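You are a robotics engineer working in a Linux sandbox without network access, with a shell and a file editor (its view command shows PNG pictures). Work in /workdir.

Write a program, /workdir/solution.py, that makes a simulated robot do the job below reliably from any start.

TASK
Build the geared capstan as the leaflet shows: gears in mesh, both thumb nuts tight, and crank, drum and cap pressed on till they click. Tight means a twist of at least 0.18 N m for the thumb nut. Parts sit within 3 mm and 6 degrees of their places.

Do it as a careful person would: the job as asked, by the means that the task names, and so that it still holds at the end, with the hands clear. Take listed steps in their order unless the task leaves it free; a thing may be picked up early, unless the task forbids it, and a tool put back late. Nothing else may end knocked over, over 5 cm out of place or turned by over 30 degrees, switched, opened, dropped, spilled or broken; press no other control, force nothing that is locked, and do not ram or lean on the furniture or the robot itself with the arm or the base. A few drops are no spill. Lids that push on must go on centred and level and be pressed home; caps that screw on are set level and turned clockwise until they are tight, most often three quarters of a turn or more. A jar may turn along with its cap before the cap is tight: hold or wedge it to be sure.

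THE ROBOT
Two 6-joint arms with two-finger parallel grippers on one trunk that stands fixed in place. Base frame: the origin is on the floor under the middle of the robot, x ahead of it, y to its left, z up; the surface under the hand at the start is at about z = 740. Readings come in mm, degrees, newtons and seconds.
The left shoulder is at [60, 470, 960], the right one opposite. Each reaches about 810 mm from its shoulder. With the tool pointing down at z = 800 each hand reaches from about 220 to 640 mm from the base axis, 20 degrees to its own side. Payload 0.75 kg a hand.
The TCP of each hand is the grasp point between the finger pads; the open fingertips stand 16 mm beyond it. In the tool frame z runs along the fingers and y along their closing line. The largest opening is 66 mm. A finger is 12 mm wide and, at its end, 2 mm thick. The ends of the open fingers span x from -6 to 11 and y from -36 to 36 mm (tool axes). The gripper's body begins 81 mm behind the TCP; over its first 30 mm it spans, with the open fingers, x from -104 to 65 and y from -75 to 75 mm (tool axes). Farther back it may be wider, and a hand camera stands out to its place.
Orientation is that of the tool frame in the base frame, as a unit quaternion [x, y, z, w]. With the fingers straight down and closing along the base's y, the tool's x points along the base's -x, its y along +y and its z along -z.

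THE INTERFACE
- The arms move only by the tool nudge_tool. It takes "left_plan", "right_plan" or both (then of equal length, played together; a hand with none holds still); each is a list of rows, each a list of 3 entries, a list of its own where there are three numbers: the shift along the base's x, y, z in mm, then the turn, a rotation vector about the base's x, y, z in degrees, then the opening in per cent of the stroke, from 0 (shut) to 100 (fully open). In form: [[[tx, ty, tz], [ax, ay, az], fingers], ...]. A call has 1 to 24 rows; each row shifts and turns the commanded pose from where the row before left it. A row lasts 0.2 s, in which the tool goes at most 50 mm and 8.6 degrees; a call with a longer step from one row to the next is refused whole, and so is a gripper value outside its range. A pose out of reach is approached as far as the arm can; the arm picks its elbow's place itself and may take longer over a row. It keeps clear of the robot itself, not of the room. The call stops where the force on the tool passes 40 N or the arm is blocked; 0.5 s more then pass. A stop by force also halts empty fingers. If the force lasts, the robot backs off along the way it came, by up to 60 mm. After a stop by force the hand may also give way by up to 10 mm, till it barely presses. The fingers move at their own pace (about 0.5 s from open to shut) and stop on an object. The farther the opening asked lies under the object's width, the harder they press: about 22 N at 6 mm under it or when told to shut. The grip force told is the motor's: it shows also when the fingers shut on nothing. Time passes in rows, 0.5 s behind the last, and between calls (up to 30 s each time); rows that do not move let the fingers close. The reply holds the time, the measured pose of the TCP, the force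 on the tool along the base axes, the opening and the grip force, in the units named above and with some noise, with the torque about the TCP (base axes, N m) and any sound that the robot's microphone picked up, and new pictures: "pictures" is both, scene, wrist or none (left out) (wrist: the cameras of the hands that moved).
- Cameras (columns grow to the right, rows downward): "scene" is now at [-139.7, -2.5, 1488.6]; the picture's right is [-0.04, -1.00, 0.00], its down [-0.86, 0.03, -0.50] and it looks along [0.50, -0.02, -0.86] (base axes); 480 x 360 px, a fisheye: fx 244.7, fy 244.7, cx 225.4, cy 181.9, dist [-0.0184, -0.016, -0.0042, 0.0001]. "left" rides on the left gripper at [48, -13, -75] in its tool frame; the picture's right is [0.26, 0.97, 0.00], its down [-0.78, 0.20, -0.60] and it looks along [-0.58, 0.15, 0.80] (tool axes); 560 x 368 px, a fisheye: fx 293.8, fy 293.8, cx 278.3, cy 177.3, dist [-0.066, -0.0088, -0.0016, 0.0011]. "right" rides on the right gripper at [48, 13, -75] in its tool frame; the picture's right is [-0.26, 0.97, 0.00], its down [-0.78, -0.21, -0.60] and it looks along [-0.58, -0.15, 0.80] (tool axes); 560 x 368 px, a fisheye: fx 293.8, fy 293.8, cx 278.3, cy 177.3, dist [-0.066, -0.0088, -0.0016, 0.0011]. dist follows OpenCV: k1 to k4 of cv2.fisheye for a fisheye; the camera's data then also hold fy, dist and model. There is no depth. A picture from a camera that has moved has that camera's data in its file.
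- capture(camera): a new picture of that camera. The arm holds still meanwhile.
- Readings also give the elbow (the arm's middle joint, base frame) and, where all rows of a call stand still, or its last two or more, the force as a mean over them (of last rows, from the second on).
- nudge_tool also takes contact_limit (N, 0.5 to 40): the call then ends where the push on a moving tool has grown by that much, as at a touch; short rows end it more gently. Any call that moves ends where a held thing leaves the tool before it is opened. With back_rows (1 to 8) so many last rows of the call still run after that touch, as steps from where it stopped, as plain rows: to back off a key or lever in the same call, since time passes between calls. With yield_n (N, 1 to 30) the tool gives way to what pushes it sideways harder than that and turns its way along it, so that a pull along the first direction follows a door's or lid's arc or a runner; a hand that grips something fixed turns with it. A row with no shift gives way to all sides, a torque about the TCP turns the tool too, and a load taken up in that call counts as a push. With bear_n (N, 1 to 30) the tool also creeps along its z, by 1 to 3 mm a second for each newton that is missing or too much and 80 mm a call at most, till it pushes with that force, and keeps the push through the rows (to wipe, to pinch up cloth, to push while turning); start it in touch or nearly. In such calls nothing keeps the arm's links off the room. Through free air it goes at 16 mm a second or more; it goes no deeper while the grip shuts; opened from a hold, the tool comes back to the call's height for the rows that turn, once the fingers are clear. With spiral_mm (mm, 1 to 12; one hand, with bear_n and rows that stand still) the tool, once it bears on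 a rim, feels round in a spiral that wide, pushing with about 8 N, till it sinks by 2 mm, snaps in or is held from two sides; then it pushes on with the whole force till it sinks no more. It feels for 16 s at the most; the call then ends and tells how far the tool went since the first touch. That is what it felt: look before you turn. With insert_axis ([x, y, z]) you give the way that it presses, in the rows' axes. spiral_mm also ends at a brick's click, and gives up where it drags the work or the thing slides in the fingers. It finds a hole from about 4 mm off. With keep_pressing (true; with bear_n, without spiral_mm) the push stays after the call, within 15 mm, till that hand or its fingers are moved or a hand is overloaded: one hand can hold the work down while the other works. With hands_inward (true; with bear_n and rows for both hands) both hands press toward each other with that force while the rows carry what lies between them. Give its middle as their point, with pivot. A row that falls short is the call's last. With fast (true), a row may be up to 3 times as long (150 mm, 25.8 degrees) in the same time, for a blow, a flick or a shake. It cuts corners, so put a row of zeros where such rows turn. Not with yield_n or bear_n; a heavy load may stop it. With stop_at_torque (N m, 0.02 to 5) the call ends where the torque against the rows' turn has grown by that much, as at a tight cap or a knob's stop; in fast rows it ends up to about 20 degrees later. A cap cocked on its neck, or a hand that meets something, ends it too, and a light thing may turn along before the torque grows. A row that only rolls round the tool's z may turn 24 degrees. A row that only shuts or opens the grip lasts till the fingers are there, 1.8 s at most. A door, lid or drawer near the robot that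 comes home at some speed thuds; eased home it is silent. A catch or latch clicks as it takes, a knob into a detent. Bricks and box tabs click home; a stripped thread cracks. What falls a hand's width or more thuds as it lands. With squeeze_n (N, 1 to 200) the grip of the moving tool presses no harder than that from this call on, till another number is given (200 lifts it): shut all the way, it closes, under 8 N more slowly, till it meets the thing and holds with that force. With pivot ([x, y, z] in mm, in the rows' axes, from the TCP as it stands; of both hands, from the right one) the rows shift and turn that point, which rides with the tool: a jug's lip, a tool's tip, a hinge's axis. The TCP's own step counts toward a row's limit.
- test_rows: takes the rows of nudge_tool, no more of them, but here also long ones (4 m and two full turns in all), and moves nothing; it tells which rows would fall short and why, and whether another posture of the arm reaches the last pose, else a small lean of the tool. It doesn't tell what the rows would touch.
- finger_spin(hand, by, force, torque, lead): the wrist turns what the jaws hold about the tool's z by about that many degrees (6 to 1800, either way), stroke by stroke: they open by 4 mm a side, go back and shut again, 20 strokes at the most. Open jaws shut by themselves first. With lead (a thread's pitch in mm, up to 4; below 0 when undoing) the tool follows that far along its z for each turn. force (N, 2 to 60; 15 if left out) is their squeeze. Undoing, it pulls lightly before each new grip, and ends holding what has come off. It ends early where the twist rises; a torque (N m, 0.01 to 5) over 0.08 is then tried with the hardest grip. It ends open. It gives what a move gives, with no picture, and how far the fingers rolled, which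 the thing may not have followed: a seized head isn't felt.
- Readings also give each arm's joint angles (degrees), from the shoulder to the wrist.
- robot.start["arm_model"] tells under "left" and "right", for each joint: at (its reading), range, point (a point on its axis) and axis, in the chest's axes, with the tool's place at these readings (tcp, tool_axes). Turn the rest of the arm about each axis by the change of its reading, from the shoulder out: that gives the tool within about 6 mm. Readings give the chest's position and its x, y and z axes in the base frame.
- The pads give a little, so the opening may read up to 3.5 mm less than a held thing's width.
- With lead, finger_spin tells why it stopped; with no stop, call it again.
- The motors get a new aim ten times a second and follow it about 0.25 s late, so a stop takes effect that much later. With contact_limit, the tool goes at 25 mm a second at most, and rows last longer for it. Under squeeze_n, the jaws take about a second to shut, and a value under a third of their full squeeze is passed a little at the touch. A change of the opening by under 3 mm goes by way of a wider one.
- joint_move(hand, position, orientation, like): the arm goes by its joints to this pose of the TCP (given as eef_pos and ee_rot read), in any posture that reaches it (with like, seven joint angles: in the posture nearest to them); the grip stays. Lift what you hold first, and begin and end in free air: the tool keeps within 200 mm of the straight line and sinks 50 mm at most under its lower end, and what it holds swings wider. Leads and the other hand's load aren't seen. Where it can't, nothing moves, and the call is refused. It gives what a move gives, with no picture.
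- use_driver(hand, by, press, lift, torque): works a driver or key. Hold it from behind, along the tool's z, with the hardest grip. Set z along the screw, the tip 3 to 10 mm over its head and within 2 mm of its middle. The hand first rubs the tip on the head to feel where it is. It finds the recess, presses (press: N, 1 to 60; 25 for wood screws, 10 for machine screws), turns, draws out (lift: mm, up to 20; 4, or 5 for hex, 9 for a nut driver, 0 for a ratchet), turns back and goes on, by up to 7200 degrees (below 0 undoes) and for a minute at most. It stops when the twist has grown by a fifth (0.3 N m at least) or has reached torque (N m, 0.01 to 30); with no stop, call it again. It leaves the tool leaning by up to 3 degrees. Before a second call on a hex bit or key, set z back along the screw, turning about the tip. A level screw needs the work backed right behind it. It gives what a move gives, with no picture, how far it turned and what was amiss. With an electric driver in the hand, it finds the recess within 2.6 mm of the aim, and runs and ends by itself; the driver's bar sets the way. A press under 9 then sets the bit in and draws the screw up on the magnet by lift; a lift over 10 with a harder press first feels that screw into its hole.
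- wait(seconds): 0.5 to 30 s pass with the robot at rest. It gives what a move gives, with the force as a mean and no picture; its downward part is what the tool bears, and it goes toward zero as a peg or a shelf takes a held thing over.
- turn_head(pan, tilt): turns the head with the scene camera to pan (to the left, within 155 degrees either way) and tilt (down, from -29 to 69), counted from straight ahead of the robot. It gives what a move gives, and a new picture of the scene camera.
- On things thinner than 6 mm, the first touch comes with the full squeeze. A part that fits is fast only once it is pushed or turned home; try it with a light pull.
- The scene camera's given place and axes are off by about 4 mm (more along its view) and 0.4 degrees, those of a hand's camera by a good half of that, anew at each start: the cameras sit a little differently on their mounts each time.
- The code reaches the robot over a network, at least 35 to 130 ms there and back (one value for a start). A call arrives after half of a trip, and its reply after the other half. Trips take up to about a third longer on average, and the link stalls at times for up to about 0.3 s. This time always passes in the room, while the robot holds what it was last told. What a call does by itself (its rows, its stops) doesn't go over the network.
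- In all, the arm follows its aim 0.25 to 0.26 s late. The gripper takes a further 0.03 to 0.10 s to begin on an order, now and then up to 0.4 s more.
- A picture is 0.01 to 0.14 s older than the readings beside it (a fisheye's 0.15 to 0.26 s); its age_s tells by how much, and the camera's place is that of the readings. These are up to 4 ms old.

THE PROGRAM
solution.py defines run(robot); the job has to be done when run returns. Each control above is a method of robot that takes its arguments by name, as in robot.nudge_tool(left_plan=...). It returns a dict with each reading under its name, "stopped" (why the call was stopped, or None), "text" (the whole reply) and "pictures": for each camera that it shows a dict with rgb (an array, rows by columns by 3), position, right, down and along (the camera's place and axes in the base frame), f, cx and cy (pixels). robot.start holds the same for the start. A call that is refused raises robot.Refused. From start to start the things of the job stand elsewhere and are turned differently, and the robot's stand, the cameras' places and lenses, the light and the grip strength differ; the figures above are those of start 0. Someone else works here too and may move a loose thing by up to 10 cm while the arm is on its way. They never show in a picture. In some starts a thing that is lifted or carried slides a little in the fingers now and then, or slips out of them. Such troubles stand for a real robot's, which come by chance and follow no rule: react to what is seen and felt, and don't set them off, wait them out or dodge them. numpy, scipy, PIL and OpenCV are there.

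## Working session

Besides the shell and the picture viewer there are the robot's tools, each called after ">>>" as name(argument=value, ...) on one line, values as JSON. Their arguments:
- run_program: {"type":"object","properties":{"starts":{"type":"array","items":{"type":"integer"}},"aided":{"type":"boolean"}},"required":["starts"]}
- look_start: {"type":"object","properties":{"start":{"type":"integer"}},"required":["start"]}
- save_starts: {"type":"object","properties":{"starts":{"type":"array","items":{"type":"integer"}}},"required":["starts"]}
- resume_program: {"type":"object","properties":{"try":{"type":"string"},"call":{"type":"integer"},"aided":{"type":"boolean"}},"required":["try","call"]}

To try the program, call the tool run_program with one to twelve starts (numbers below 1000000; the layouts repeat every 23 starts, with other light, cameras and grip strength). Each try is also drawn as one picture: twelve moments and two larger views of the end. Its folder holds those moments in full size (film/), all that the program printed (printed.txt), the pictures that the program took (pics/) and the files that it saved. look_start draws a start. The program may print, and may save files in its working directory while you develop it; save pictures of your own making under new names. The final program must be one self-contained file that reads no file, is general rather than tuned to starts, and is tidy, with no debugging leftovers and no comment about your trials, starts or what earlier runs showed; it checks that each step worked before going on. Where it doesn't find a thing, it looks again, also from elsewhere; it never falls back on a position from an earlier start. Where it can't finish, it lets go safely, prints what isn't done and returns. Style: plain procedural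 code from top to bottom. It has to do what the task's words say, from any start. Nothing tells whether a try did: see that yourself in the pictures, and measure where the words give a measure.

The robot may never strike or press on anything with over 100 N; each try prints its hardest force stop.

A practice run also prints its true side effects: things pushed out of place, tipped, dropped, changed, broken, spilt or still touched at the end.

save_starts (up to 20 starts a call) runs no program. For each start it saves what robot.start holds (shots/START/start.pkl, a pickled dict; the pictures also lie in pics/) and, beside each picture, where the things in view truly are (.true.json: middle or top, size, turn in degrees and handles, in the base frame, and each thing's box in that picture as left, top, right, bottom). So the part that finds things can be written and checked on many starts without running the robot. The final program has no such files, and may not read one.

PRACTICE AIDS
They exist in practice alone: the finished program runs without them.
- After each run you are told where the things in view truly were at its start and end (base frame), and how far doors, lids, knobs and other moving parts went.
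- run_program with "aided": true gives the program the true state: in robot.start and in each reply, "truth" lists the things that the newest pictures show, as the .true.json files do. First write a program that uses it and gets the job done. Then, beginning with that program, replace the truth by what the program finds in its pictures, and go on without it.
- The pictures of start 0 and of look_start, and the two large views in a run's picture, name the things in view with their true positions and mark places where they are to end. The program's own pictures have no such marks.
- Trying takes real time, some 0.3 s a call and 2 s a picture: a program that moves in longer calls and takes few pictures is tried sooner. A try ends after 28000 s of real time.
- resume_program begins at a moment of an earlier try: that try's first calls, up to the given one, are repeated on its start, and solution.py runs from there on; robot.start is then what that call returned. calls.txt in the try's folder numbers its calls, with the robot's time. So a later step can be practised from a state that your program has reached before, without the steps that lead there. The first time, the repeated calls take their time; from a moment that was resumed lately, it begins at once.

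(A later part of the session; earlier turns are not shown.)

```bash
cd /workdir && cat src/45_travel.py src/47_scene.py src/50_calibrate.py
```

```text
# ---------------------------------------------------------------- keeping clear

# The hand behind its fingers, as boxes in the left tool's frame: rail, cameras and wrist.
HAND_BOXES = [((-30, -76, -112), (30, 76, -80)), ((-105, -27, -145), (-30, 27, -92)),
              ((30, -28, -102), (66, 2, -73)), ((-34, -34, -230), (34, 34, -112))]
BODY_POINTS = np.array([point for low, high in HAND_BOXES for point in product(*(
    np.linspace(a, b, int((b - a) / step) + 2) for a, b, step in zip(low, high, (16, 16, 40))))])
FINGER_POINTS = np.vstack([np.linspace(FINGER[0][a], FINGER[0][b], 12) for a, b in
                           ((0, 8), (1, 6), (2, 4), (3, 7), (2, 7), (4, 7))] + FINGER[1:])
STAND = (25, 0, 1, 0, 150, 570, 5, 833)  # the slab that carries the arms, as a column


def hand_points(arm, opening, holding=True):
    """Points all over the hand and what it holds, in the tool frame."""
    finger = FINGER_POINTS + [0, opening / 2, 0]
    points = [finger, finger * [1, -1, 1], BODY_POINTS * [1, arm.side, 1]]
    if arm.held and holding:
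        points.append(carry(arm.grip, skin(arm.held)))
    return np.vstack(points)


def skin(thing):
    """Points around a thing, in its own frame."""
    rings = SHAPES[thing.name][0].rings
    return rings[::6, ::max(rings.shape[1] // 50, 2)].reshape(-1, 3)


def columns_of(thing):
    """A thing's columns: middle, heading, half sides, rounding and top."""
    columns = []
    for piece in SHAPES[thing.name]:
        for x, y, *size, top in piece.columns:
            middle = carry(thing.frame, [x, y, top])
            columns.append((*middle[:2], *unit(thing.frame[:2, 0]), *size, middle[2]))
    return columns


def obstacles(job, *except_for):
    """The columns of all that stands about."""
    tops = cv2.dilate(job.clutter, np.ones((2, 2)), anchor=(0, 0))[::2, ::2]
    columns = [STAND] + [(x + CELL / 2, y + CELL / 2, 1, 0, CELL, CELL, 1, TABLE + top)
                         for (x, y, _), top in zip(GRID[::2, ::2][tops > 0], tops[tops > 0])]
    carried = [arm.held for arm in job.arms]
    for thing in job.things:
        if thing.frame is not None and all(thing is not other for other in (*except_for, *carried)):
            columns += columns_of(thing)
    columns = np.array(columns)
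    for thing in except_for:
        columns = columns[length(columns[:, :2] - thing.frame[:2, 3]) > 1]
    return columns


def clearance(points, columns, most=30):
    """The least distance from the points to the columns."""
    low, high = points.min(axis=0), points.max(axis=0)
    gaps = length(np.maximum(np.maximum(low[:2] - columns[:, :2], columns[:, :2] - high[:2]), 0))
    near = np.maximum(gaps - length(columns[:, 4:6]) - columns[:, 6], low[2] - columns[:, 7]) < most
    x, y, cosine, sine, half_x, half_y, rounding, top = columns[near].T[..., None]
    x, y = points[:, 0] - x, points[:, 1] - y
    aside = np.hypot(np.maximum(np.abs(cosine * x + sine * y) - half_x, 0),
                     np.maximum(np.abs(cosine * y - sine * x) - half_y, 0)) - rounding
    return np.maximum(aside, points[:, 2] - top).min(initial=most)


def drawn_in(arm, tool, height, distance):
    """The pose at another height, this much nearer to the shoulder, or more to be in reach."""
    inward = unit(np.r_[arm.shoulder[:2] - tool[:2, 3], 0])
    for shift in np.arange(distance, distance + 200, 8):
        result = pose(np.r_[tool[:2, 3], height] + shift * inward, tool[:3, :3])
        if reaches(arm, result):
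            break
    return result


def travel(job, arm, goal):
    """Takes the tool up, across and down to a true pose, on the lowest way that is clear."""
    start, columns = true_tool(arm), obstacles(job)
    points = hand_points(arm, max(arm.width, arm.opening))
    ends = [clearance(carry(tool, points), columns) for tool in (start, goal)]
    ways = [(-np.inf, None)]
    for distance, rise in product((0, 70, 140), (110, 150, 200, 260, 320)):
        height = max(TABLE + rise, min(start[2, 3], goal[2, 3]))
        up, over = (drawn_in(arm, end, max(height, end[2, 3]), distance) for end in (start, goal))
        if not (reaches(arm, up) and reaches(arm, over)):
            continue
        first, last = readings_for(arm, up), readings_for(arm, over)
        count = int(np.max(np.abs(last - first) / [4, 4, 6, 6, 6, 7.5]) / DEG) + 1
        legs = (line(arm, start, up, 25), list(np.linspace(first, last, count + 1)[1:]),
                line(arm, over, goal, 25))
        needs = min(ends[0] - 3, 15), min(min(ends) + 10, 22), min(ends[1] - 3, 15)
        spare = min(clearance(carry(true_tool(arm, joints), points), columns) - need
                    for leg, need in zip(legs, needs) for joints in leg)
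        ways.append((spare, sum(legs, [])))
        if spare >= 0:
            break
    spare, path = max(ways, key=lambda way: way[0])
    if spare < -8:
        raise Trouble(f"the {arm.name} arm finds no clear way")
    steer(job, arm, path)


def rest_pose(arm):
    """A pose on the hand's own side, out of the other's way and of the head camera's view."""
    return pose(arm.shoulder + [210, -30 * arm.side, 70], tool_axes(0))


def park(job, arm):
    if length(step_between(true_tool(arm), rest_pose(arm))[:3]) > 40:
        travel(job, arm, rest_pose(arm))


# ---------------------------------------------------------------- the table, from the head

CELL = 5
GRID = np.stack(np.meshgrid(np.arange(100, 950, CELL), np.arange(-700, 800, CELL), TABLE,
                            indexing="ij"), -1)[:, :, 0]
HEAD_DOUBT = (6, 6, 0.1), (0.01, 0.01, 3)  # in mm and degrees, for a thing seen from the head


def cells_of(spots):
    """Columns and rows on the grid."""
    return ((spots - GRID[0, 0]) / CELL)[..., 1::-1]


def find_oblong(filled, name):
    """The pose at which a flat thing best covers filled cells (1) amid bare ones (-1)."""
    half_x, half_y = SHAPES[name][0].columns[0][2:4]
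    offsets = np.moveaxis(np.indices((61, 61)) - 30, 0, -1) * CELL
    best = -np.inf, None
    for yaw in np.arange(-90, 90, 3) * DEG:
        beyond = np.max(np.abs(offsets @ turn(yaw * UP)[:2, :2]) - [half_x, half_y], -1)
        inside, around = beyond < 0, (beyond > 6) & (beyond < 22)
        scores = cv2.filter2D(filled.astype(np.float32), -1,
                              inside / inside.sum() - around / around.sum()) / 2
        if scores.max() > best[0]:
            best = scores.max(), on_table(*GRID.reshape(-1, 3)[scores.argmax(), :2], yaw)
    return best


def head_view(job, pan, tilt):
    picture = call(job, "turn_head", pan=pan, tilt=tilt)["pictures"]["scene"]
    axes = np.transpose([picture[axis] for axis in ("right", "down", "along")])
    return new_view(picture, pose(picture["position"], Rotation.from_matrix(axes).as_matrix()))


def best_stretch(gains):
    """The slice of a list that has the greatest sum."""
    sums = np.r_[0, np.cumsum(gains)]
    end = np.argmax(sums - np.minimum.accumulate(sums))
    return slice(np.argmin(sums[:end + 1]), end)


def table_cells(view):
    """The cells of the table top: the rectangle that is mostly wood."""
    tint = tints(cv2.remap(view.image, project(view, GRID).astype(np.float32), None,
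                           cv2.INTER_LINEAR))
    ahead = (np.abs(GRID[..., 0] - 450) < 150) & (np.abs(GRID[..., 1]) < 400)
    off = cv2.GaussianBlur(tint, (0, 0), 1) - np.median(tint[ahead], axis=0)
    wood = (length(off[..., 1:]) < 0.09) & (off[..., 0] > -0.5)
    table = np.zeros(wood.shape, bool)
    table[best_stretch(wood[:, ahead.any(axis=0)].mean(axis=1) - 0.15),
          best_stretch(wood[ahead.any(axis=1)].mean(axis=0) - 0.25)] = True
    return grown(table, 2)


def table_pixels(job, view):
    rows, columns = np.indices(view.blind.shape)
    return pick(job.table, cells_of(at_height(view, np.stack([columns, rows], -1), TABLE)))


def spot_plate(job):
    """Finds the table and the bedplate on it with the head's camera, and returns its view."""
    for pan, tilt in ((8, 55), (20, 62), (-5, 48)):
        view = head_view(job, pan, tilt)
        job.table = table_cells(view)
        view.colours = colours_of(view, ~view.blind & table_pixels(job, view))
        seen = pick(view.colours, project(view, GRID + 8 * UP))
        filled = np.isin(seen, (DARK, PALE, BLUE)) * 1.0 - (seen == WOOD)
        score, frame = find_oblong(filled, "bedplate")
        job.note("scene", score, frame[:2, 3], yaw_of(frame) / DEG)
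        if score > 0.65:
            fit = fit_thing(view, Record(name="bedplate", frame=frame), spread(*HEAD_DOUBT), (3, 2),
                            contrast=PLATE_CONTRAST)
            put_plate(job, fit.frame)
            return view
    raise Trouble("the bedplate is not to be seen")


def read_scene(job):
    """Finds the bedplate, the leaflet that stands behind it and what else is on the table."""
    view = job.overview = spot_plate(job)
    leaflet = job.leaflet
    leaflet.frame = job.plate.frame @ pose((280, 0, 0))
    leaflet.frame = search(view, leaflet, edge_layers(view, 1.5), 150, 6,
                           np.arange(-12, 13, 3) * DEG)[1]
    leaflet.frame = fit_thing(view, leaflet, spread(*HEAD_DOUBT), (4, 2.5)).frame
    map_clutter(job, [view], job.table)


# ---------------------------------------------------------------- calibration

PLATE_CONTRAST = np.array([1, 0, -0.4])
# Views of the plate: the hand's yaw, lean ahead and lean aside, and the camera's height.
PLATE_VIEWS = [(0, 0, 0, 270), (45, 10, 12, 230), (0, 25, 0, 190), (-45, 10, -12, 230),
               (-70, 0, 0, 200), (-20, 0, 0, 190), (30, 0, 0, 190)]


def look(job, arm):
    reply = play(job, arm, [row(arm)], pictures="wrist")
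    return hand_view(arm, reply["pictures"][arm.name])


def spread(shift, rotation):
    return np.diag(np.r_[np.broadcast_to(shift, 3), np.broadcast_to(rotation, 3) * DEG] ** 2)


def camera_doubt(view, frame, shift, rotation):
    """The covariance that doubt about the camera's pose gives to a frame in its picture."""
    lever = np.eye(6)
    lever[:3, 3:] = np.cross(np.eye(3), frame[:3, 3] - view.frame[:3, 3]).T
    return lever @ spread(shift, rotation) @ lever.T


def fit_thing(view, thing, covariance, windows, cover=None, expected=None, contrast=None):
    return fit_edges(view, thing.frame,
                     lambda frame: outline(view, Record(name=thing.name, frame=frame), cover),
                     thing.frame if expected is None else expected,
                     covariance, windows, view.blind, contrast)


def calibrate_mount(view):
    """Finds where the camera sits on its hand, from the open fingers in its picture."""
    arm, edges = view.arm, finger_outline(view.gap)
    tool = true_tool(arm, view.joints)
    fit = fit_edges(view, tool, lambda _: edges, tool, spread(3, 0.3), (14, 8, 4, 2), view.rim,
                    np.full(3, 0.6))
    if fit.found > 0.8:
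        arm.mounts.append(step_between(arm.mount_as_built, inverse(fit.frame) @ view.frame))
        arm.mount = nudged(arm.mount_as_built, np.median(arm.mounts, axis=0))
        view.frame = tool @ arm.mount
        mask_fingers(view)


def fit_plate_from_afar(view, plate):
    """Fits the plate to a picture whose camera may be far from where it is thought to be."""
    doubt = camera_doubt(view, plate.frame, 12, 4)
    layers, fits = edge_layers(view, 3), []
    for rise in (0, 18, -18):
        guess = Record(name=plate.name, frame=raised(plate.frame, rise))
        guess.frame = search(view, guess, layers, 64, 4, np.arange(-12, 13, 3) * DEG)[1]
        guess.frame = fit_thing(view, guess, doubt, (30, 20, 12, 6, 3), expected=plate.frame,
                                contrast=PLATE_CONTRAST).frame
        fits.append(fit_thing(view, guess, doubt, (2, 1.5), expected=plate.frame))
        if fits[-1].found > 0.8:
            break
    return max(fits, key=lambda fit: fit.found)


def solve_errors(job, sightings, first_guess):
    """Sets the arms' errors and the plate's place so that all sightings agree."""
    def misses(unknowns):
        job.plate.frame = on_table(*unknowns[:3])
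        rows = [(unknowns[:3] - first_guess) / [6, 6, 1.5 * DEG]]
        for arm, error in zip(job.arms, unknowns[3:].reshape(2, -1)):
            arm.error = error
            rows.append((error - ERROR_MEAN) / ERROR_SPREAD)
        for view, seen, weights in sightings:
            plate = true_tool(view.arm, view.joints) @ view.arm.mount @ seen
            miss = weights @ step_between(job.plate.frame, plate)
            rows.append(miss / (1 + miss @ miss / 20) ** 0.4)
        return np.concatenate(rows)

    start = np.r_[job.plate.frame[:2, 3], yaw_of(job.plate.frame),
                  np.ravel([arm.error for arm in job.arms])]
    misses(least_squares(misses, start, x_scale=np.r_[6, 6, DEG, ERROR_SPREAD, ERROR_SPREAD],
                         ftol=1e-4).x)


def viewpoint(arm, target, yaw, ahead, aside, height):
    """A tool pose that shows the target just below the fingertips, leaning as far as need be."""
    bearing = np.arctan2(*(target - arm.shoulder)[1::-1])
    for lean in np.arange(ahead, 60 * DEG, 4 * DEG):
        axes = turn(bearing * UP) @ turn(aside * X_AXIS - lean * Y_AXIS) @ tool_axes(yaw)
        sight = axes @ [-0.33, 0.08 * arm.side, 0.94]
        tool = pose(target + sight * height / sight[2] - axes @ arm.mount[:3, 3], axes)
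        if sight[2] < -0.4 and reaches(arm, tool, 35 * DEG):
            return tool
    return None


def calibrate(job):
    """Works out each arm's errors from pictures of the plate taken in different postures."""
    sightings, first_guess = [], np.r_[job.plate.frame[:2, 3], yaw_of(job.plate.frame)]
    for arm in job.arms:
        count = 0
        for yaw, ahead, aside, height in PLATE_VIEWS + PLATE_VIEWS[::-1]:
            goal = viewpoint(arm, job.plate.frame[:3, 3], arm.side * yaw * DEG, ahead * DEG,
                             arm.side * aside * DEG, height + 30 * (count == 0))
            if goal is None or count == len(PLATE_VIEWS):
                continue
            travel(job, arm, goal)
            view = look(job, arm)
            calibrate_mount(view)
            arm.sample = view
            fit = fit_plate_from_afar(view, job.plate)
            job.note("cal", arm.name, yaw, ahead, aside, "found", fit.found, fit.extent, "miss", step_between(job.plate.frame, fit.frame) / np.r_[1, 1, 1, DEG, DEG, DEG])
            if fit.found > 0.6 and fit.extent > 250:
                doubt = (np.linalg.inv(fit.evidence + np.linalg.inv(spread(30, 10))) * 2
                         + camera_doubt(view, fit.frame, 0.4, 0.12))
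                sightings.append((view, inverse(view.frame) @ fit.frame,
                                  np.linalg.cholesky(np.linalg.inv(doubt)).T))
                solve_errors(job, sightings, first_guess)
                count += 1
        if count < 3:
            raise Trouble(f"the {arm.name} hand's camera does not find the bedplate")
        park(job, arm)
    for view, _, _ in sightings:
        view.frame = true_tool(view.arm, view.joints) @ view.arm.mount
    return [view for view, _, _ in sightings]
```

```bash
cd /workdir && cat src/60_measure.py src/65_survey.py
```

```text
# ---------------------------------------------------------------- measuring things

# For things that are not round: the range of turns to search through, and the step, in degrees.
TURNS = {"pinion": (30, 3), "blue gear": (30, 2.5), "yellow gear": (30, 2.5),
         "output gear": (15, 2.5), "crank": (360, 12), "bridge bar": (13.5, 1.5)}
COLOURS = {"short spacer": [PALE], "long spacer": [PALE], "pinion": [ORANGE], "blue gear": [BLUE],
           "yellow gear": [YELLOW], "output gear": [GREEN], "pillar": [DARK], "bridge bar": [PALE],
           "thumb nut": [YELLOW], "crank": [DARK, RED], "drum": [RED], "cap": [PALE, DARK]}


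def placed(job):
    return [thing for thing in job.things if thing.frame is not None]


def fixtures(job):
    """The leaflet, the plate and what is built on it."""
    return [job.leaflet, job.plate] + [part for part in job.parts if part.seat is not None]


def sort_colours(job, view):
    hidden = view.blind | grown(height_map(view, fixtures(job)) > 0, 3)
    view.colours = colours_of(view, ~hidden & table_pixels(job, view))
    view.unsure = grown(hidden, 10)
    return view


def inspect(job, arm):
    return sort_colours(job, look(job, arm))


def turns_of(thing):
    period, step = TURNS.get(thing.name, (1, 1))
    return np.arange(-(period // step // 2), period / step / 2) * step * DEG


def cover_for(job, view, thing):
    """The height map of the other things that may hide some of this one."""
    others = [other for other in job.things if other is not thing and other.frame is not None
              and length(other.frame[:2, 3] - thing.frame[:2, 3]) < 200]
    return height_map(view, others)


def inside_and_around(view, thing):
    inside = height_map(view, [thing]) > 0
    return inside, grown(inside, 7) & ~grown(inside, 2)


def likeness(view, thing):
    """From 0 to 1, how well the thing's colours fill its outline, with bare wood around it."""
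    inside, around = (view.colours[mask] for mask in inside_and_around(view, thing))
    share = np.isin(inside, COLOURS[thing.name]).sum() / (np.sum(inside != HIDDEN) + 10)
    bare = 1 - np.sum(around > WOOD) / (np.sum(around != HIDDEN) + 10)
    if thing.name == "cap":  # its flanks mirror the wood
        share = np.interp(share, (0, 0.33, 0.55, 1), (0, 0.9, 0.9, 0.3))
    return share * bare ** 3


def search_by_colour(view, thing, reach):
    """The thing's pose, shifted so that its outline best encloses a patch of its colours."""
    shifts, scores = level_shifts(reach, 1.5), 0
    middle = carry(thing.frame, skin(thing)).mean(axis=0)
    moves = project(view, middle + shifts) - project(view, middle)
    own = np.isin(view.colours, COLOURS[thing.name]) * 1.0 - (view.colours == WOOD)
    for sign, mask in zip((1, -1), inside_and_around(view, thing)):
        pixels = np.argwhere(mask)[::mask.sum() // 400 + 1, ::-1]
        scores += sign * pick(own, pixels + moves[:, None]).sum(axis=1) / (len(pixels) + 1)
    return nudged(thing.frame, np.r_[shifts[scores.argmax()], 0, 0, 0])


def locate(job, view, thing, reach):
    """Measures a thing that stands upright within reach of where it is thought to be."""
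    cover, turns, layers = cover_for(job, view, thing), turns_of(thing), edge_layers(view, 1)

    def starts():
        if reach > 4:
            yield search_by_colour(view, thing, reach)
            yield search(view, thing, edge_layers(view, 2), reach, 2, turns[::2], cover)[1]
        yield search(view, thing, layers, reach, 1, turns[::2], cover)[1]

    fits = []
    for frame in starts():
        guess = Record(name=thing.name, frame=frame)
        guess.frame = search(view, guess, layers, 3, 1, turns, cover)[1]
        fit = fit_thing(view, guess, spread((4, 4, 0.8), (0.3, 0.3, 4)), (3, 2, 1.5), cover)
        fit.score = fit.found * likeness(view, Record(name=thing.name, frame=fit.frame))
        fits.append(fit)
        if fit.score > 0.6:
            break
    return max(fits, key=lambda fit: fit.score)


def measure_held(view):
    """Measures how the part sits between the fingers, which centre it along their closing line."""
    arm = view.arm
    part, tool = arm.held, true_tool(arm)
    pads, axes = carry(tool, [1, 0, 10]), np.kron(np.eye(2), tool[:3, :3])
    lever = np.eye(6)
    lever[:3, 3:] = np.cross(np.eye(3), part.frame[:3, 3] - pads).T
    doubt = lever @ axes @ spread((1.5, 0.3, 1.5), (0.7, 3, 4)) @ axes.T @ lever.T
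    best = fit_thing(view, part, doubt, (8, 5, 3, 2, 1.5))
    if best.found < 0.55:  # it may have slid or swung
        layers = edge_layers(view, 1)
        for drop, swing in product((0, 5), np.array([0, -10, 10]) * DEG):
            swung = nudged(pose(pads), np.r_[-drop * UP, swing * tool[:3, 1]]) @ pose(-pads)
            guess = Record(name=part.name, frame=swung @ part.frame)
            guess.frame = search(view, guess, layers, 7, 1)[1]
            fit = fit_thing(view, guess, 4 * doubt, (3, 2, 1.5), expected=part.frame)
            if fit.found > best.found + 0.1:
                best = fit
    return best


def put_plate(job, frame):
    job.plate.frame = frame
    for part in job.parts:
        if part.seat is not None:
            part.frame = frame @ part.seat


def on_plate(job, frame):
    return inverse(job.plate.frame) @ frame


def fit_plate(job, view, slack):
    """Fits the plate, which may have slid by about so many mm, around what is built on it."""
    plate = job.plate
    cover = cover_for(job, view, plate)
    doubt = camera_doubt(view, plate.frame, 1, 0.25) + spread((slack, slack, 0), (0, 0, slack / 3))
    windows = (30, 20, 10, 5) if slack > 5 else (10, 5)
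    rough = fit_thing(view, plate, doubt, windows, cover, contrast=PLATE_CONTRAST).frame
    fit = fit_thing(view, Record(name=plate.name, frame=rough), doubt, (2.5, 1.5), cover,
                    plate.frame)
    job.note("plate", fit.found, fit.least_found, fit.extent, step_between(job.plate.frame, fit.frame) / np.r_[1, 1, 1, DEG, DEG, DEG])
    return fit


def measure_plate(job, view):
    """Measures the plate from close by, where the arm's last errors then cancel out."""
    fit = fit_plate(job, view, 1.5)
    if fit.found < 0.6:
        raise Trouble("the bedplate is not where it was")
    put_plate(job, fit.frame)


def measure_on_pin(job, view, part, step):
    """Fits a part to its pin's line, at its seat or higher up; None if it is not there."""
    cover, layers = cover_for(job, view, part), edge_layers(view, 1)
    for heights in ([step.seat], np.arange(step.seat, step.tip, 2.5)):
        guesses = [Record(name=part.name, frame=job.plate.frame @ pose((0, step.y, height)))
                   for height in heights]
        frame = max((search(view, guess, layers, 1, 1, turns_of(part), cover) for guess in guesses),
                    key=lambda result: result[0])[1]
        expected = on_plate(job, frame)
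        expected[:2, 3] = 0, step.y
        fit = fit_thing(view, Record(name=part.name, frame=frame),
                        spread((0.6, 0.6, 3), (0.7, 0.7, 4)), (3, 2, 1.5), cover,
                        job.plate.frame @ expected)
        job.note("on pin", part.name, fit.found, fit.extent, on_plate(job, fit.frame)[:3, 3] - [0, step.y, step.seat])
        if fit.found > 0.45 and fit.extent > 80:
            return on_plate(job, fit.frame)
    return None


# ---------------------------------------------------------------- finding the parts

CLUTTER_LEVELS = 4, 12, 20, 30, 42, 56, 75, 100, 140, 200, 270


def shows(view, spots):
    """Which spots the view has in plain sight, from near and from above."""
    rays = spots - view.frame[:3, 3]
    return (length(rays) < np.minimum(440, -1.75 * rays[..., 2])) & ~pick(view.unsure,
                                                                         project(view, spots))


def plan_views(job, spots, views):
    """Few poses from which, with the views at hand, each spot is seen from two places."""
    options, columns = [], obstacles(job)
    targets = spots[np.all(np.round(cells_of(spots)) % 12 == 0, axis=1)]
    for arm in job.arms:
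        blank = Record(**{**vars(arm.sample), "unsure": grown(arm.sample.blind, 18)})
        points = hand_points(arm, FULL_OPENING)
        for target, yaw in product(targets, np.array([-60, -15, 30]) * arm.side * DEG):
            tool = viewpoint(arm, target, yaw, 0, 0, 250)
            if tool is not None and clearance(carry(tool, points), columns) > 25:
                options.append((arm, tool, shows(seen_from(blank, tool @ arm.mount), spots)))
    wanted, plan = 2 - sum(shows(view, spots) for view in views) + np.zeros(len(spots)), []
    while options:
        gains = [np.maximum(wanted, 0) @ seen * (1 if arm is job.builder else 0.75)
                 for arm, _, seen in options]
        if max(gains) < 8:
            break
        arm, tool, seen = options[np.argmax(gains)]
        plan.append((arm, tool))
        wanted -= seen
        options = [option for option in options if length(option[1][:3, 3] - tool[:3, 3]) > 60]
    return plan


def look_around(job, region, views):
    """Adds to the views until they cover a region of the table."""
    spots = GRID[::4, ::4][region[::4, ::4]]
    behind = carry(inverse(job.leaflet.frame), spots)
    spots = spots[(behind[:, 0] < -110) | (np.abs(behind[:, 1]) > 230)]
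    spots = spots[np.any(np.abs(carry(inverse(job.plate.frame), spots))[:, :2] > [55, 133], axis=1)]
    plan = plan_views(job, spots, views)
    job.note("views", len(spots), [(arm.name, tool[:3, 3].round()) for arm, tool in plan])
    for arm in job.arms[::-1]:
        tools = [tool for user, tool in plan if user is arm]
        while tools:
            make_way(job, arm)
            arm.opening = FULL_OPENING
            here = true_tool(arm)[:3, 3]
            travel(job, arm, tools.pop(np.argmin([length(tool[:3, 3] - here) for tool in tools])))
            views.append(inspect(job, arm))


def weight_of(view, spots):
    return 1 / length(spots - view.frame[:3, 3]) ** 4


def map_clutter(job, views, region):
    """Notes as clutter what no known thing explains and the views do not see through."""
    unexplained = [np.where(grown(height_map(view, placed(job)) > 0, 5), HIDDEN, view.colours)
                   for view in views]
    standing = region & grown(job.table, -5)
    for level, top in zip(CLUTTER_LEVELS, CLUTTER_LEVELS[1:]):
        spots, votes = GRID[standing] + level * UP, 0
        for view, colours in zip(views, unexplained):
            seen = pick(colours, project(view, spots))
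            votes += weight_of(view, spots) * np.select([seen == HIDDEN, seen == WOOD], [0, -2], 1)
        if level == CLUTTER_LEVELS[0]:
            job.clutter[region] = 0
            standing[standing] = votes > 0
        else:
            broad = grown(grown(standing, -7), 10)[standing]
            standing[standing] = (votes > 0) | (votes == 0) & (broad | (level < 42))
        job.clutter[standing] = top


def seeds(views, name):
    """The places on the table at which the views show patches of a part's size and colour."""
    points = skin(Record(name=name))
    height = 0.4 * points[:, 2].max()
    area = 2 * points[:, 0].max() * min(np.ptp(points, axis=0)[1:].max(), 40)
    found = []
    for view in views:
        for rows, columns in patches(grown(view.colours == COLOURS[name][0], 1), 30):
            spot = at_height(view, [columns.mean(), rows.mean()], TABLE + height)
            size = len(rows) * (length(spot - view.frame[:3, 3]) / view.focal) ** 2 / area
            if 0.25 < size < 4 and shows(view, spot):
                found.append((weight_of(view, spot), spot))
    places = []
    for _, spot in sorted(found, key=lambda seed: -seed[0]):
        if all(length(spot - place) > 12 for place in places):
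            places.append(spot)
    return [on_table(*place[:2]) for place in places]


def bar_seed(views):
    votes, weights = 0, 1e-14
    for view in views:
        seen = pick(view.colours, project(view, GRID + 6 * UP))
        weight = weight_of(view, GRID) * (seen != HIDDEN)
        votes, weights = votes + weight * np.where(seen == PALE, 1, -1), weights + weight
    return find_oblong(votes / weights, "bridge bar")[1]


def judge(job, views, name, frame):
    """Fits a part to the nearest views of a place; its score is how well they bear it out."""
    guess = Record(name=name, frame=frame, score=0)
    views = sorted((view for view in views if shows(view, frame[:3, 3])),
                   key=lambda view: -weight_of(view, frame[:3, 3]))
    fits = [locate(job, view, guess, 12) for view in views[:4]]
    if fits:
        places = np.array([fit.frame[:3, 3] for fit in fits])
        sides = np.array([view.arm.side for view in views[:4]])
        apart = length(places - places[:, None]) / np.where(sides == sides[:, None], 4.5, 11)
        support = [fit.score for fit in fits] / (1 + apart ** 4)
        guess.frame = fits[support.sum(axis=1).argmax()].frame
        guess.score = support.sum(axis=1).max() / (len(fits) + 0.3)
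    return guess


def study_fixtures(job, views):
    """Places the leaflet better, and finds the plate's crank end by its yellow dot."""
    steps, dots = [np.zeros(6)], 0
    for view in views:
        guess = Record(name="leaflet", frame=search(view, job.leaflet, edge_layers(view, 3), 48, 4,
                                                    np.arange(-4, 5, 2) * DEG)[1])
        fit = fit_thing(view, guess, spread((5, 5, 0.5), (0.1, 0.1, 2)), (6, 3))
        if fit.found > 0.5 and fit.extent > 200:
            steps.append(step_between(job.leaflet.frame, fit.frame))
        ends = carry(job.plate.frame, [[-35, 80.5, PLATE_TOP], [35, -80.5, PLATE_TOP]])
        pixels = project(view, ends)
        if not pick(view.blind, pixels).any():
            dots += np.sign(np.diff(tints(pick(view.image, pixels))[:, 2])[0])
    job.leaflet.frame = nudged(job.leaflet.frame, np.median(steps, axis=0))
    job.crank_end = 1 if dots >= 0 else -1
    job.note("dots", dots)


def identify(job, views, region):
    """Gives a place to each loose part that has none or was thought to be in the region."""
    def within(frame):
        return pick(region, cells_of(frame[:3, 3]))

    wanted = [part for part in job.parts
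              if part.seat is None and (part.frame is None or within(part.frame))]
    for part in wanted:
        if part.frame is not None:
            part.last_place, part.frame = part.frame[:3, 3], None
    guesses = [judge(job, views, name, frame) for name in sorted({part.name for part in wanted})
               for frame in ([bar_seed(views)] if name == "bridge bar" else seeds(views, name))]
    for guess in sorted(guesses, key=lambda guess: -guess.score):
        missing = [part for part in wanted if part.name == guess.name and part.frame is None]
        if missing and guess.score > 0.25 and all(
                length(other.frame[:2, 3] - guess.frame[:2, 3]) > 14 for other in placed(job)):
            missing[0].frame = guess.frame
            job.note("is", guess.name, guess.score, guess.frame[:2, 3])


def survey(job, middle, radius, views=()):
    """Looks over the table around a place, and finds the parts and the clutter there."""
    region, views = job.table & (length(GRID - middle) < radius), list(views)
    look_around(job, region, views)
    identify(job, views, region)
    map_clutter(job, views + [job.overview], region)


def find(job, part):
    """Looks for a part near the place where it was, and then farther and farther off."""
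    for radius in (160, 320, 1000):
        survey(job, job.plate.frame[:3, 3] if part.last_place is None else part.last_place, radius)
        if part.frame is not None:
            return
    raise Trouble(f"the {part.name} is not to be found")
```

```bash
cd /workdir && cat src/70_handling.py src/75_plate.py
```

```text
# ---------------------------------------------------------------- picking up and setting down

# Each part's width at the grip, and the heights of the grip's middle and of the fingertips.
GRIPS = {"short spacer": (15, 7, 2.5), "long spacer": (15, 13, 5), "pillar": (16, 22, 12),
         "pinion": (15.6, 32, 20), "blue gear": (26.6, 16, 11), "yellow gear": (26.6, 16, 11),
         "output gear": (15.6, 16, 11), "bridge bar": (30, 5.5, 2), "thumb nut": (26, 8, 2.5),
         "crank": (40, 7, 2), "drum": (33.7, 34, 20), "cap": (22, 4, 1.5),
         "stud": (5.7, 45, 36)}
PAD_X = 2.5  # the middle of the finger pads in the tool frame
HOVER = 42.0
MOST_LEAN = 56 * DEG


def opening_for(part):
    return min(GRIPS[part.name][0] + 20, FULL_OPENING)


def grasp_pose(part, yaw, lean):
    _, middle, tips = GRIPS[part.name]
    axes = tool_axes(yaw, lean)
    tool = pose(part.frame[:3, 3] + middle * UP - axes @ [PAD_X, 0, 16 - middle + tips], axes)
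    lowest = carry(tool, FINGER[0][:4])[:, 2].min()
    return raised(tool, max(part.frame[2, 3] + tips - lowest, 0))


def grasp_yaws(part):
    """The pads lie along the bar, and on two teeth each of a small gear."""
    if part.name == "bridge bar":
        return yaw_of(part.frame) + np.array([90, 270]) * DEG
    if part.name in ("blue gear", "yellow gear"):
        return yaw_of(part.frame) + np.arange(15, 360, 30) * DEG
    return np.arange(0, 360, 10) * DEG


def above(arm, tool, height=HOVER):
    return drawn_in(arm, tool, tool[2, 3] + height, 0)


def room_for(arm, tool, points, columns):
    """The hand's clearance at a pose and on its way down to it."""
    if not reaches(arm, tool) or carry(tool, BODY_POINTS)[:, 2].min() < TABLE + 5:
        return -np.inf
    return min(clearance(carry(stop, points), columns)
               for stop in (tool, above(arm, tool, 20), above(arm, tool)))


def strain(arm, tool):
    """A cost for postures that are twisted, or so stretched that friction reads as a blow."""
    joints = readings_for(arm, tool) / DEG
    return (0.05 * abs(joints[5] + 40 * arm.side) + 0.1 * abs(joints[3])
            + np.interp(joints[2], (18, 38, 43, 48), (100, 45, 8, 0)) + 2 * max(0, joints[1] - 77))


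def plan_grasp(job, arm, part, most_lean, near=None):
    """The best grasp in reach: upright if it can be, clear of others, the wrist little rolled."""
    columns, points = obstacles(job, part), hand_points(arm, opening_for(part), holding=False)
    best = np.inf, None
    for lean, yaw in product(np.arange(0, most_lean + 1e-6, 4 * DEG), grasp_yaws(part)):
        if lean / DEG > best[0]:
            break
        tool = grasp_pose(part, yaw, lean)
        room = room_for(arm, tool, points, columns)
        if room > 2:
            cost = lean / DEG + 3 * max(14 - room, 0) + strain(arm, tool)
            if near is not None:
                cost += length(step_between(near, tool)[3:]) / DEG
            if cost < best[0]:
                best = cost, tool
    return best


def grasp_for(job, arm, part, most_lean=0.0, near=None):
    tool = plan_grasp(job, arm, part, most_lean, near)[1]
    if tool is None:
        raise Trouble(f"the {arm.name} hand has no way to grip the {part.name}")
    return tool


def upright_on_table(frame):
    return on_table(*frame[:2, 3], yaw_of(frame))


def close_on(job, arm, part, tool):
    """Goes down to a grasp, measures the part between the fingers and grips it."""
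    move(job, arm, above(arm, tool, 20))
    for _ in range(2):
        move(job, arm, tool, 10)
        settle(job, arm, tool, within=(1.2, 0.8, 1.2))
        fit = locate(job, inspect(job, arm), part, 4)
        shift = fit.frame[:3, 3] - part.frame[:3, 3]
        job.note("at grasp", part.name, fit.found, fit.score, shift, step_between(tool, true_tool(arm)) / np.r_[1, 1, 1, DEG, DEG, DEG])
        tool, part.frame = pose(tool[:3, 3] + shift, tool[:3, :3]), fit.frame
        if length(step_between(tool, true_tool(arm))[:3]) < 3:
            break
    set_opening(job, arm, 0)
    job.note("width", arm.width)
    if abs(arm.width + 1.5 - GRIPS[part.name][0]) > 4:
        raise Trouble(f"the fingers did not close on the {part.name}")
    arm.held, arm.grip = part, inverse(true_tool(arm)) @ part.frame
    arm.grip[1, 3] -= carry(arm.grip, GRIPS[part.name][1] * UP)[1]


def pick_up(job, arm, part, most_lean=0.0):
    """Measures the part from above, grips it and lifts it."""
    make_way(job, arm)
    arm.opening, tool = opening_for(part), grasp_for(job, arm, part, most_lean)
    for reach in (16, 6, 6):
        travel(job, arm, above(arm, tool))
        fit = locate(job, inspect(job, arm), part, reach)
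        job.note("hover", part.name, fit.found, fit.score, step_between(part.frame, fit.frame)[:3])
        if fit.score < 0.2:
            raise lost(part, "is not where it was")
        part.frame = upright_on_table(fit.frame)
        before, tool = tool, grasp_for(job, arm, part, most_lean, tool)
        if length(step_between(before, tool)[:3]) < 6:
            break
    close_on(job, arm, part, tool)
    move(job, arm, above(arm, true_tool(arm), 30), 10)


def let_go(job, arm):
    """Takes the pressure off what the hand grips, opens and rises."""
    arm.held = None
    move(job, arm, true_tool(arm), touching=True)
    set_opening(job, arm, arm.width + 13)
    move(job, arm, above(arm, true_tool(arm)), 12)


def holding_at(arm, position, heading):
    """The tool pose, looking along heading, that holds its part upright with its foot here."""
    tool = inverse(arm.grip)
    tool = pose(position, turn((heading - heading_of(tool)) * UP)) @ tool
    return tool


def heading_of(tool):
    return np.arctan2(-tool[0, 1], tool[1, 1])


def plan_set_down(job, arm, keep_free):
    """Where to put the held part so that the building arm gets at it as well as may be."""
    part, columns = arm.held, np.vstack([obstacles(job), *keep_free])
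    points, radius = hand_points(arm, GRIPS[part.name][0] + 12), length(skin(part)[:, :2]).max()
    spots = GRID[::2, ::2][grown(job.table, -8)[::2, ::2]]
    spots = spots[length((spots - arm.shoulder)[:, :2]) < 730]
    room = np.array([clearance(spot[None], columns, 80) for spot in spots]) - radius
    costs = (0.5 * np.maximum(length((spots - job.builder.shoulder)[:, :2]) - 545, 0)
             + np.maximum(40 - room, 0) + 0.03 * length(spots - part.frame[:3, 3]))
    best = np.inf, None
    for index in sorted(np.flatnonzero(room > 14), key=lambda index: costs[index]):
        if costs[index] > best[0] - 15:
            break
        cost, tool = np.inf, None
        for heading in np.arange(0, 360, 15) * DEG:
            option = holding_at(arm, spots[index], heading)
            space = room_for(arm, option, points, columns)
            if space > 5 and 3 * max(14 - space, 0) + strain(arm, option) < cost:
                cost, tool = 3 * max(14 - space, 0) + strain(arm, option), option
        if cost + costs[index] < best[0]:
            there = Record(name=part.name, frame=tool @ arm.grip)
            cost += costs[index] + min(plan_grasp(job, job.builder, there, 0)[0], 60)
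            if cost < best[0]:
                best = cost, tool
    if best[1] is None:
        raise Trouble(f"there is no free place for the {part.name}")
    return best[1]


def set_down(job, arm, keep_free=()):
    """Stands the held part on the table, away from these columns too."""
    tool = plan_set_down(job, arm, keep_free)
    spot, heading = (tool @ arm.grip)[:3, 3], heading_of(tool)
    travel(job, arm, above(arm, tool, 25))
    check_grip(job, arm)
    tool = holding_at(arm, spot, heading)
    move(job, arm, raised(tool, 2), 8)
    for press in (1.5, 2.5, 3.5, 5):
        bear(job, arm, raised(tool, -1), press)
        if arm.held.frame[2, 3] < TABLE + 0.8:
            break
    part = arm.held
    job.note("set down", part.name, part.frame[:3, 3], tilt_of(part.frame) / DEG, press)
    let_go(job, arm)
    part.frame = upright_on_table(part.frame)


def check_grip(job, arm):
    """Looks how the held part sits in the fingers now, and returns the view."""
    view = look(job, arm)
    fit = measure_held(view)
    grip = inverse(true_tool(arm)) @ fit.frame
    job.note("held", arm.held.name, fit.found, step_between(arm.grip, grip) / np.r_[1, 1, 1, DEG, DEG, DEG])
    arm.grip, arm.held.frame = grip, fit.frame
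    return view


def bring(job, part):
    """Moves a part, by either arm, until the building arm can grip it from straight above."""
    favour = 12
    for _ in range(5):
        if plan_grasp(job, job.builder, part, 0)[0] < 45:
            return
        before = distance_from(job.builder.shoulder, part)
        if not move_part(job, part, favour=favour):
            make_room(job, part)
        elif distance_from(job.builder.shoulder, part) > before - 30:
            favour = 200


def distance_from(place, part):
    return np.inf if part.frame is None else length(part.frame[:3, 3] - place)


def move_part(job, part, keep_free=(), favour=12):
    """Moves a part by the arm that grips it best, the builder being favoured; False if none can."""
    costs = [plan_grasp(job, arm, part, MOST_LEAN)[0] - favour * (arm is job.builder)
             for arm in job.arms]
    if min(costs) == np.inf:
        return False
    arm = job.arms[np.argmin(costs)]
    pick_up(job, arm, part, MOST_LEAN)
    set_down(job, arm, keep_free)
    return True


def make_room(job, part):
    """Moves the nearest loose neighbour that can be gripped well away from a part."""
    place = part.frame[:3, 3]
    others = [other for other in job.parts
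              if other is not part and other.seat is None and distance_from(place, other) < 150]
    for other in sorted(others, key=lambda other: distance_from(place, other)):
        if move_part(job, other, [(*place[:2], 1, 0, 0, 0, 70, TABLE + 1)]):
            return
    raise Trouble(f"neither hand has a way to grip the {part.name}")


def make_way(job, arm):
    for other in job.arms:
        if other is not arm:
            park(job, other)


# ---------------------------------------------------------------- drawing the plate into reach

def find_plate(job):
    """Looks at the plate from above, and from the head as well if it is not where it was."""
    arm = job.builder
    make_way(job, arm)
    arm.opening = FULL_OPENING
    for yaw in (30, 0, -50):
        goal = viewpoint(arm, job.plate.frame[:3, 3], yaw * DEG, 0, 0, 230)
        if goal is not None:
            travel(job, arm, goal)
            view, before = look(job, arm), job.plate.frame
            for slack in (2, 10, 4):
                fit = fit_plate(job, view, slack)
                put_plate(job, upright_on_table(fit.frame))
                if fit.least_found > 0.65 and slack < 5:
                    return
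            put_plate(job, before)
        park(job, arm)
        spot_plate(job)
    raise Trouble("the bedplate is not to be found")


def far_stud(job):
    """The stud that is farther from the builder, turned so that its y points along the plate."""
    ends = job.plate.frame @ [pose((0, -100, 0)), pose((0, 100, 0), turn(np.pi * UP))]
    far = max(ends, key=lambda end: length(end[:3, 3] - job.builder.shoulder))
    return Record(name="stud", frame=far)


def dragged(stud, shift):
    """About where the plate ends when this stud is pulled by a level shift."""
    frame = stud.frame @ pose((0, 100, 0))
    for _ in range(10):
        aside, along, _ = frame[:3, :3].T @ shift / 10
        frame = frame @ pose((0.36 * aside, along, 0), turn(aside / 156 * UP))
    return frame


def plan_drag(job):
    """The pull on the far stud that lets the builder stand upright over it; None if it can now."""
    arm, stud = job.builder, far_stud(job)
    excess = length((stud.frame[:3, 3] - arm.shoulder)[:2]) - 572
    if excess < 14:
        return None
    inward = np.arctan2(*(arm.shoulder - stud.frame[:3, 3])[1::-1])
    columns, options = obstacles(job, job.plate), []
    for angle in np.arange(-40, 41, 5) * DEG:
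        shift = outward(inward + angle) * min(excess, 62) / np.cos(angle)
        end = dragged(stud, shift)
        moved = step_between(dragged(stud, 0 * shift), end)
        room = clearance(carry(end, skin(job.plate)), columns)
        cost = (2 * max(10 - room, 0) + 0.1 * length(shift)
                + 5 * max(length(moved[:2]) - 40, 0) + 5 * max(abs(moved[5]) / DEG - 22, 0))
        options.append((cost, shift))
    job.note("drag", *min(options, key=lambda option: option[0]))
    return min(options, key=lambda option: option[0])[1]


def clear_way(job, shift):
    """Moves the loose parts that the plate would run into."""
    way = [column for share in (0.5, 1.1) for column in
           columns_of(Record(name="bedplate", frame=dragged(far_stud(job), share * shift)))]
    for part in job.parts:
        if part.frame is not None and clearance(carry(part.frame, skin(part)), np.array(way)) < 5:
            job.note("in the way", part.name)
            move_part(job, part, way)


def drag_plate(job, shift):
    arm = job.builder
    make_way(job, arm)
    arm.opening = opening_for(far_stud(job))
    travel(job, arm, above(arm, grasp_for(job, arm, far_stud(job), MOST_LEAN)))
    measure_plate(job, look(job, arm))
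    stud = far_stud(job)
    tool = grasp_for(job, arm, stud, MOST_LEAN, true_tool(arm))
    move(job, arm, tool, 10)
    settle(job, arm, tool, within=(1.5, 2, 2))
    set_opening(job, arm, 0)
    start = true_tool(arm)
    goal = aim = nudged(start, np.r_[shift, 0, 0, 0])
    for _ in range(6):
        move(job, arm, aim, 6, touching=True)
        miss = step_between(true_tool(arm), goal)[:3]
        short = miss @ unit(shift)
        job.note("dragging", miss, arm.width)
        if short < 4 and length(miss[:2]) < 14:
            break
        aim = nudged(aim, np.r_[0.4 * (miss + short * unit(shift)), 0, 0, 0])
    move(job, arm, true_tool(arm))
    end = dragged(stud, step_between(start, true_tool(arm))[:3] * [1, 1, 0])
    put_plate(job, end @ inverse(dragged(stud, 0 * shift)) @ job.plate.frame)
    let_go(job, arm)


def draw_plate_near(job):
    """Slides the bare plate by its far stud until the builder reaches all of its pins."""
    for _ in range(4):
        shift = plan_drag(job)
        if shift is None:
            return
        clear_way(job, shift)
        drag_plate(job, shift)
        find_plate(job)
    raise Trouble("the bedplate stays out of reach")
```

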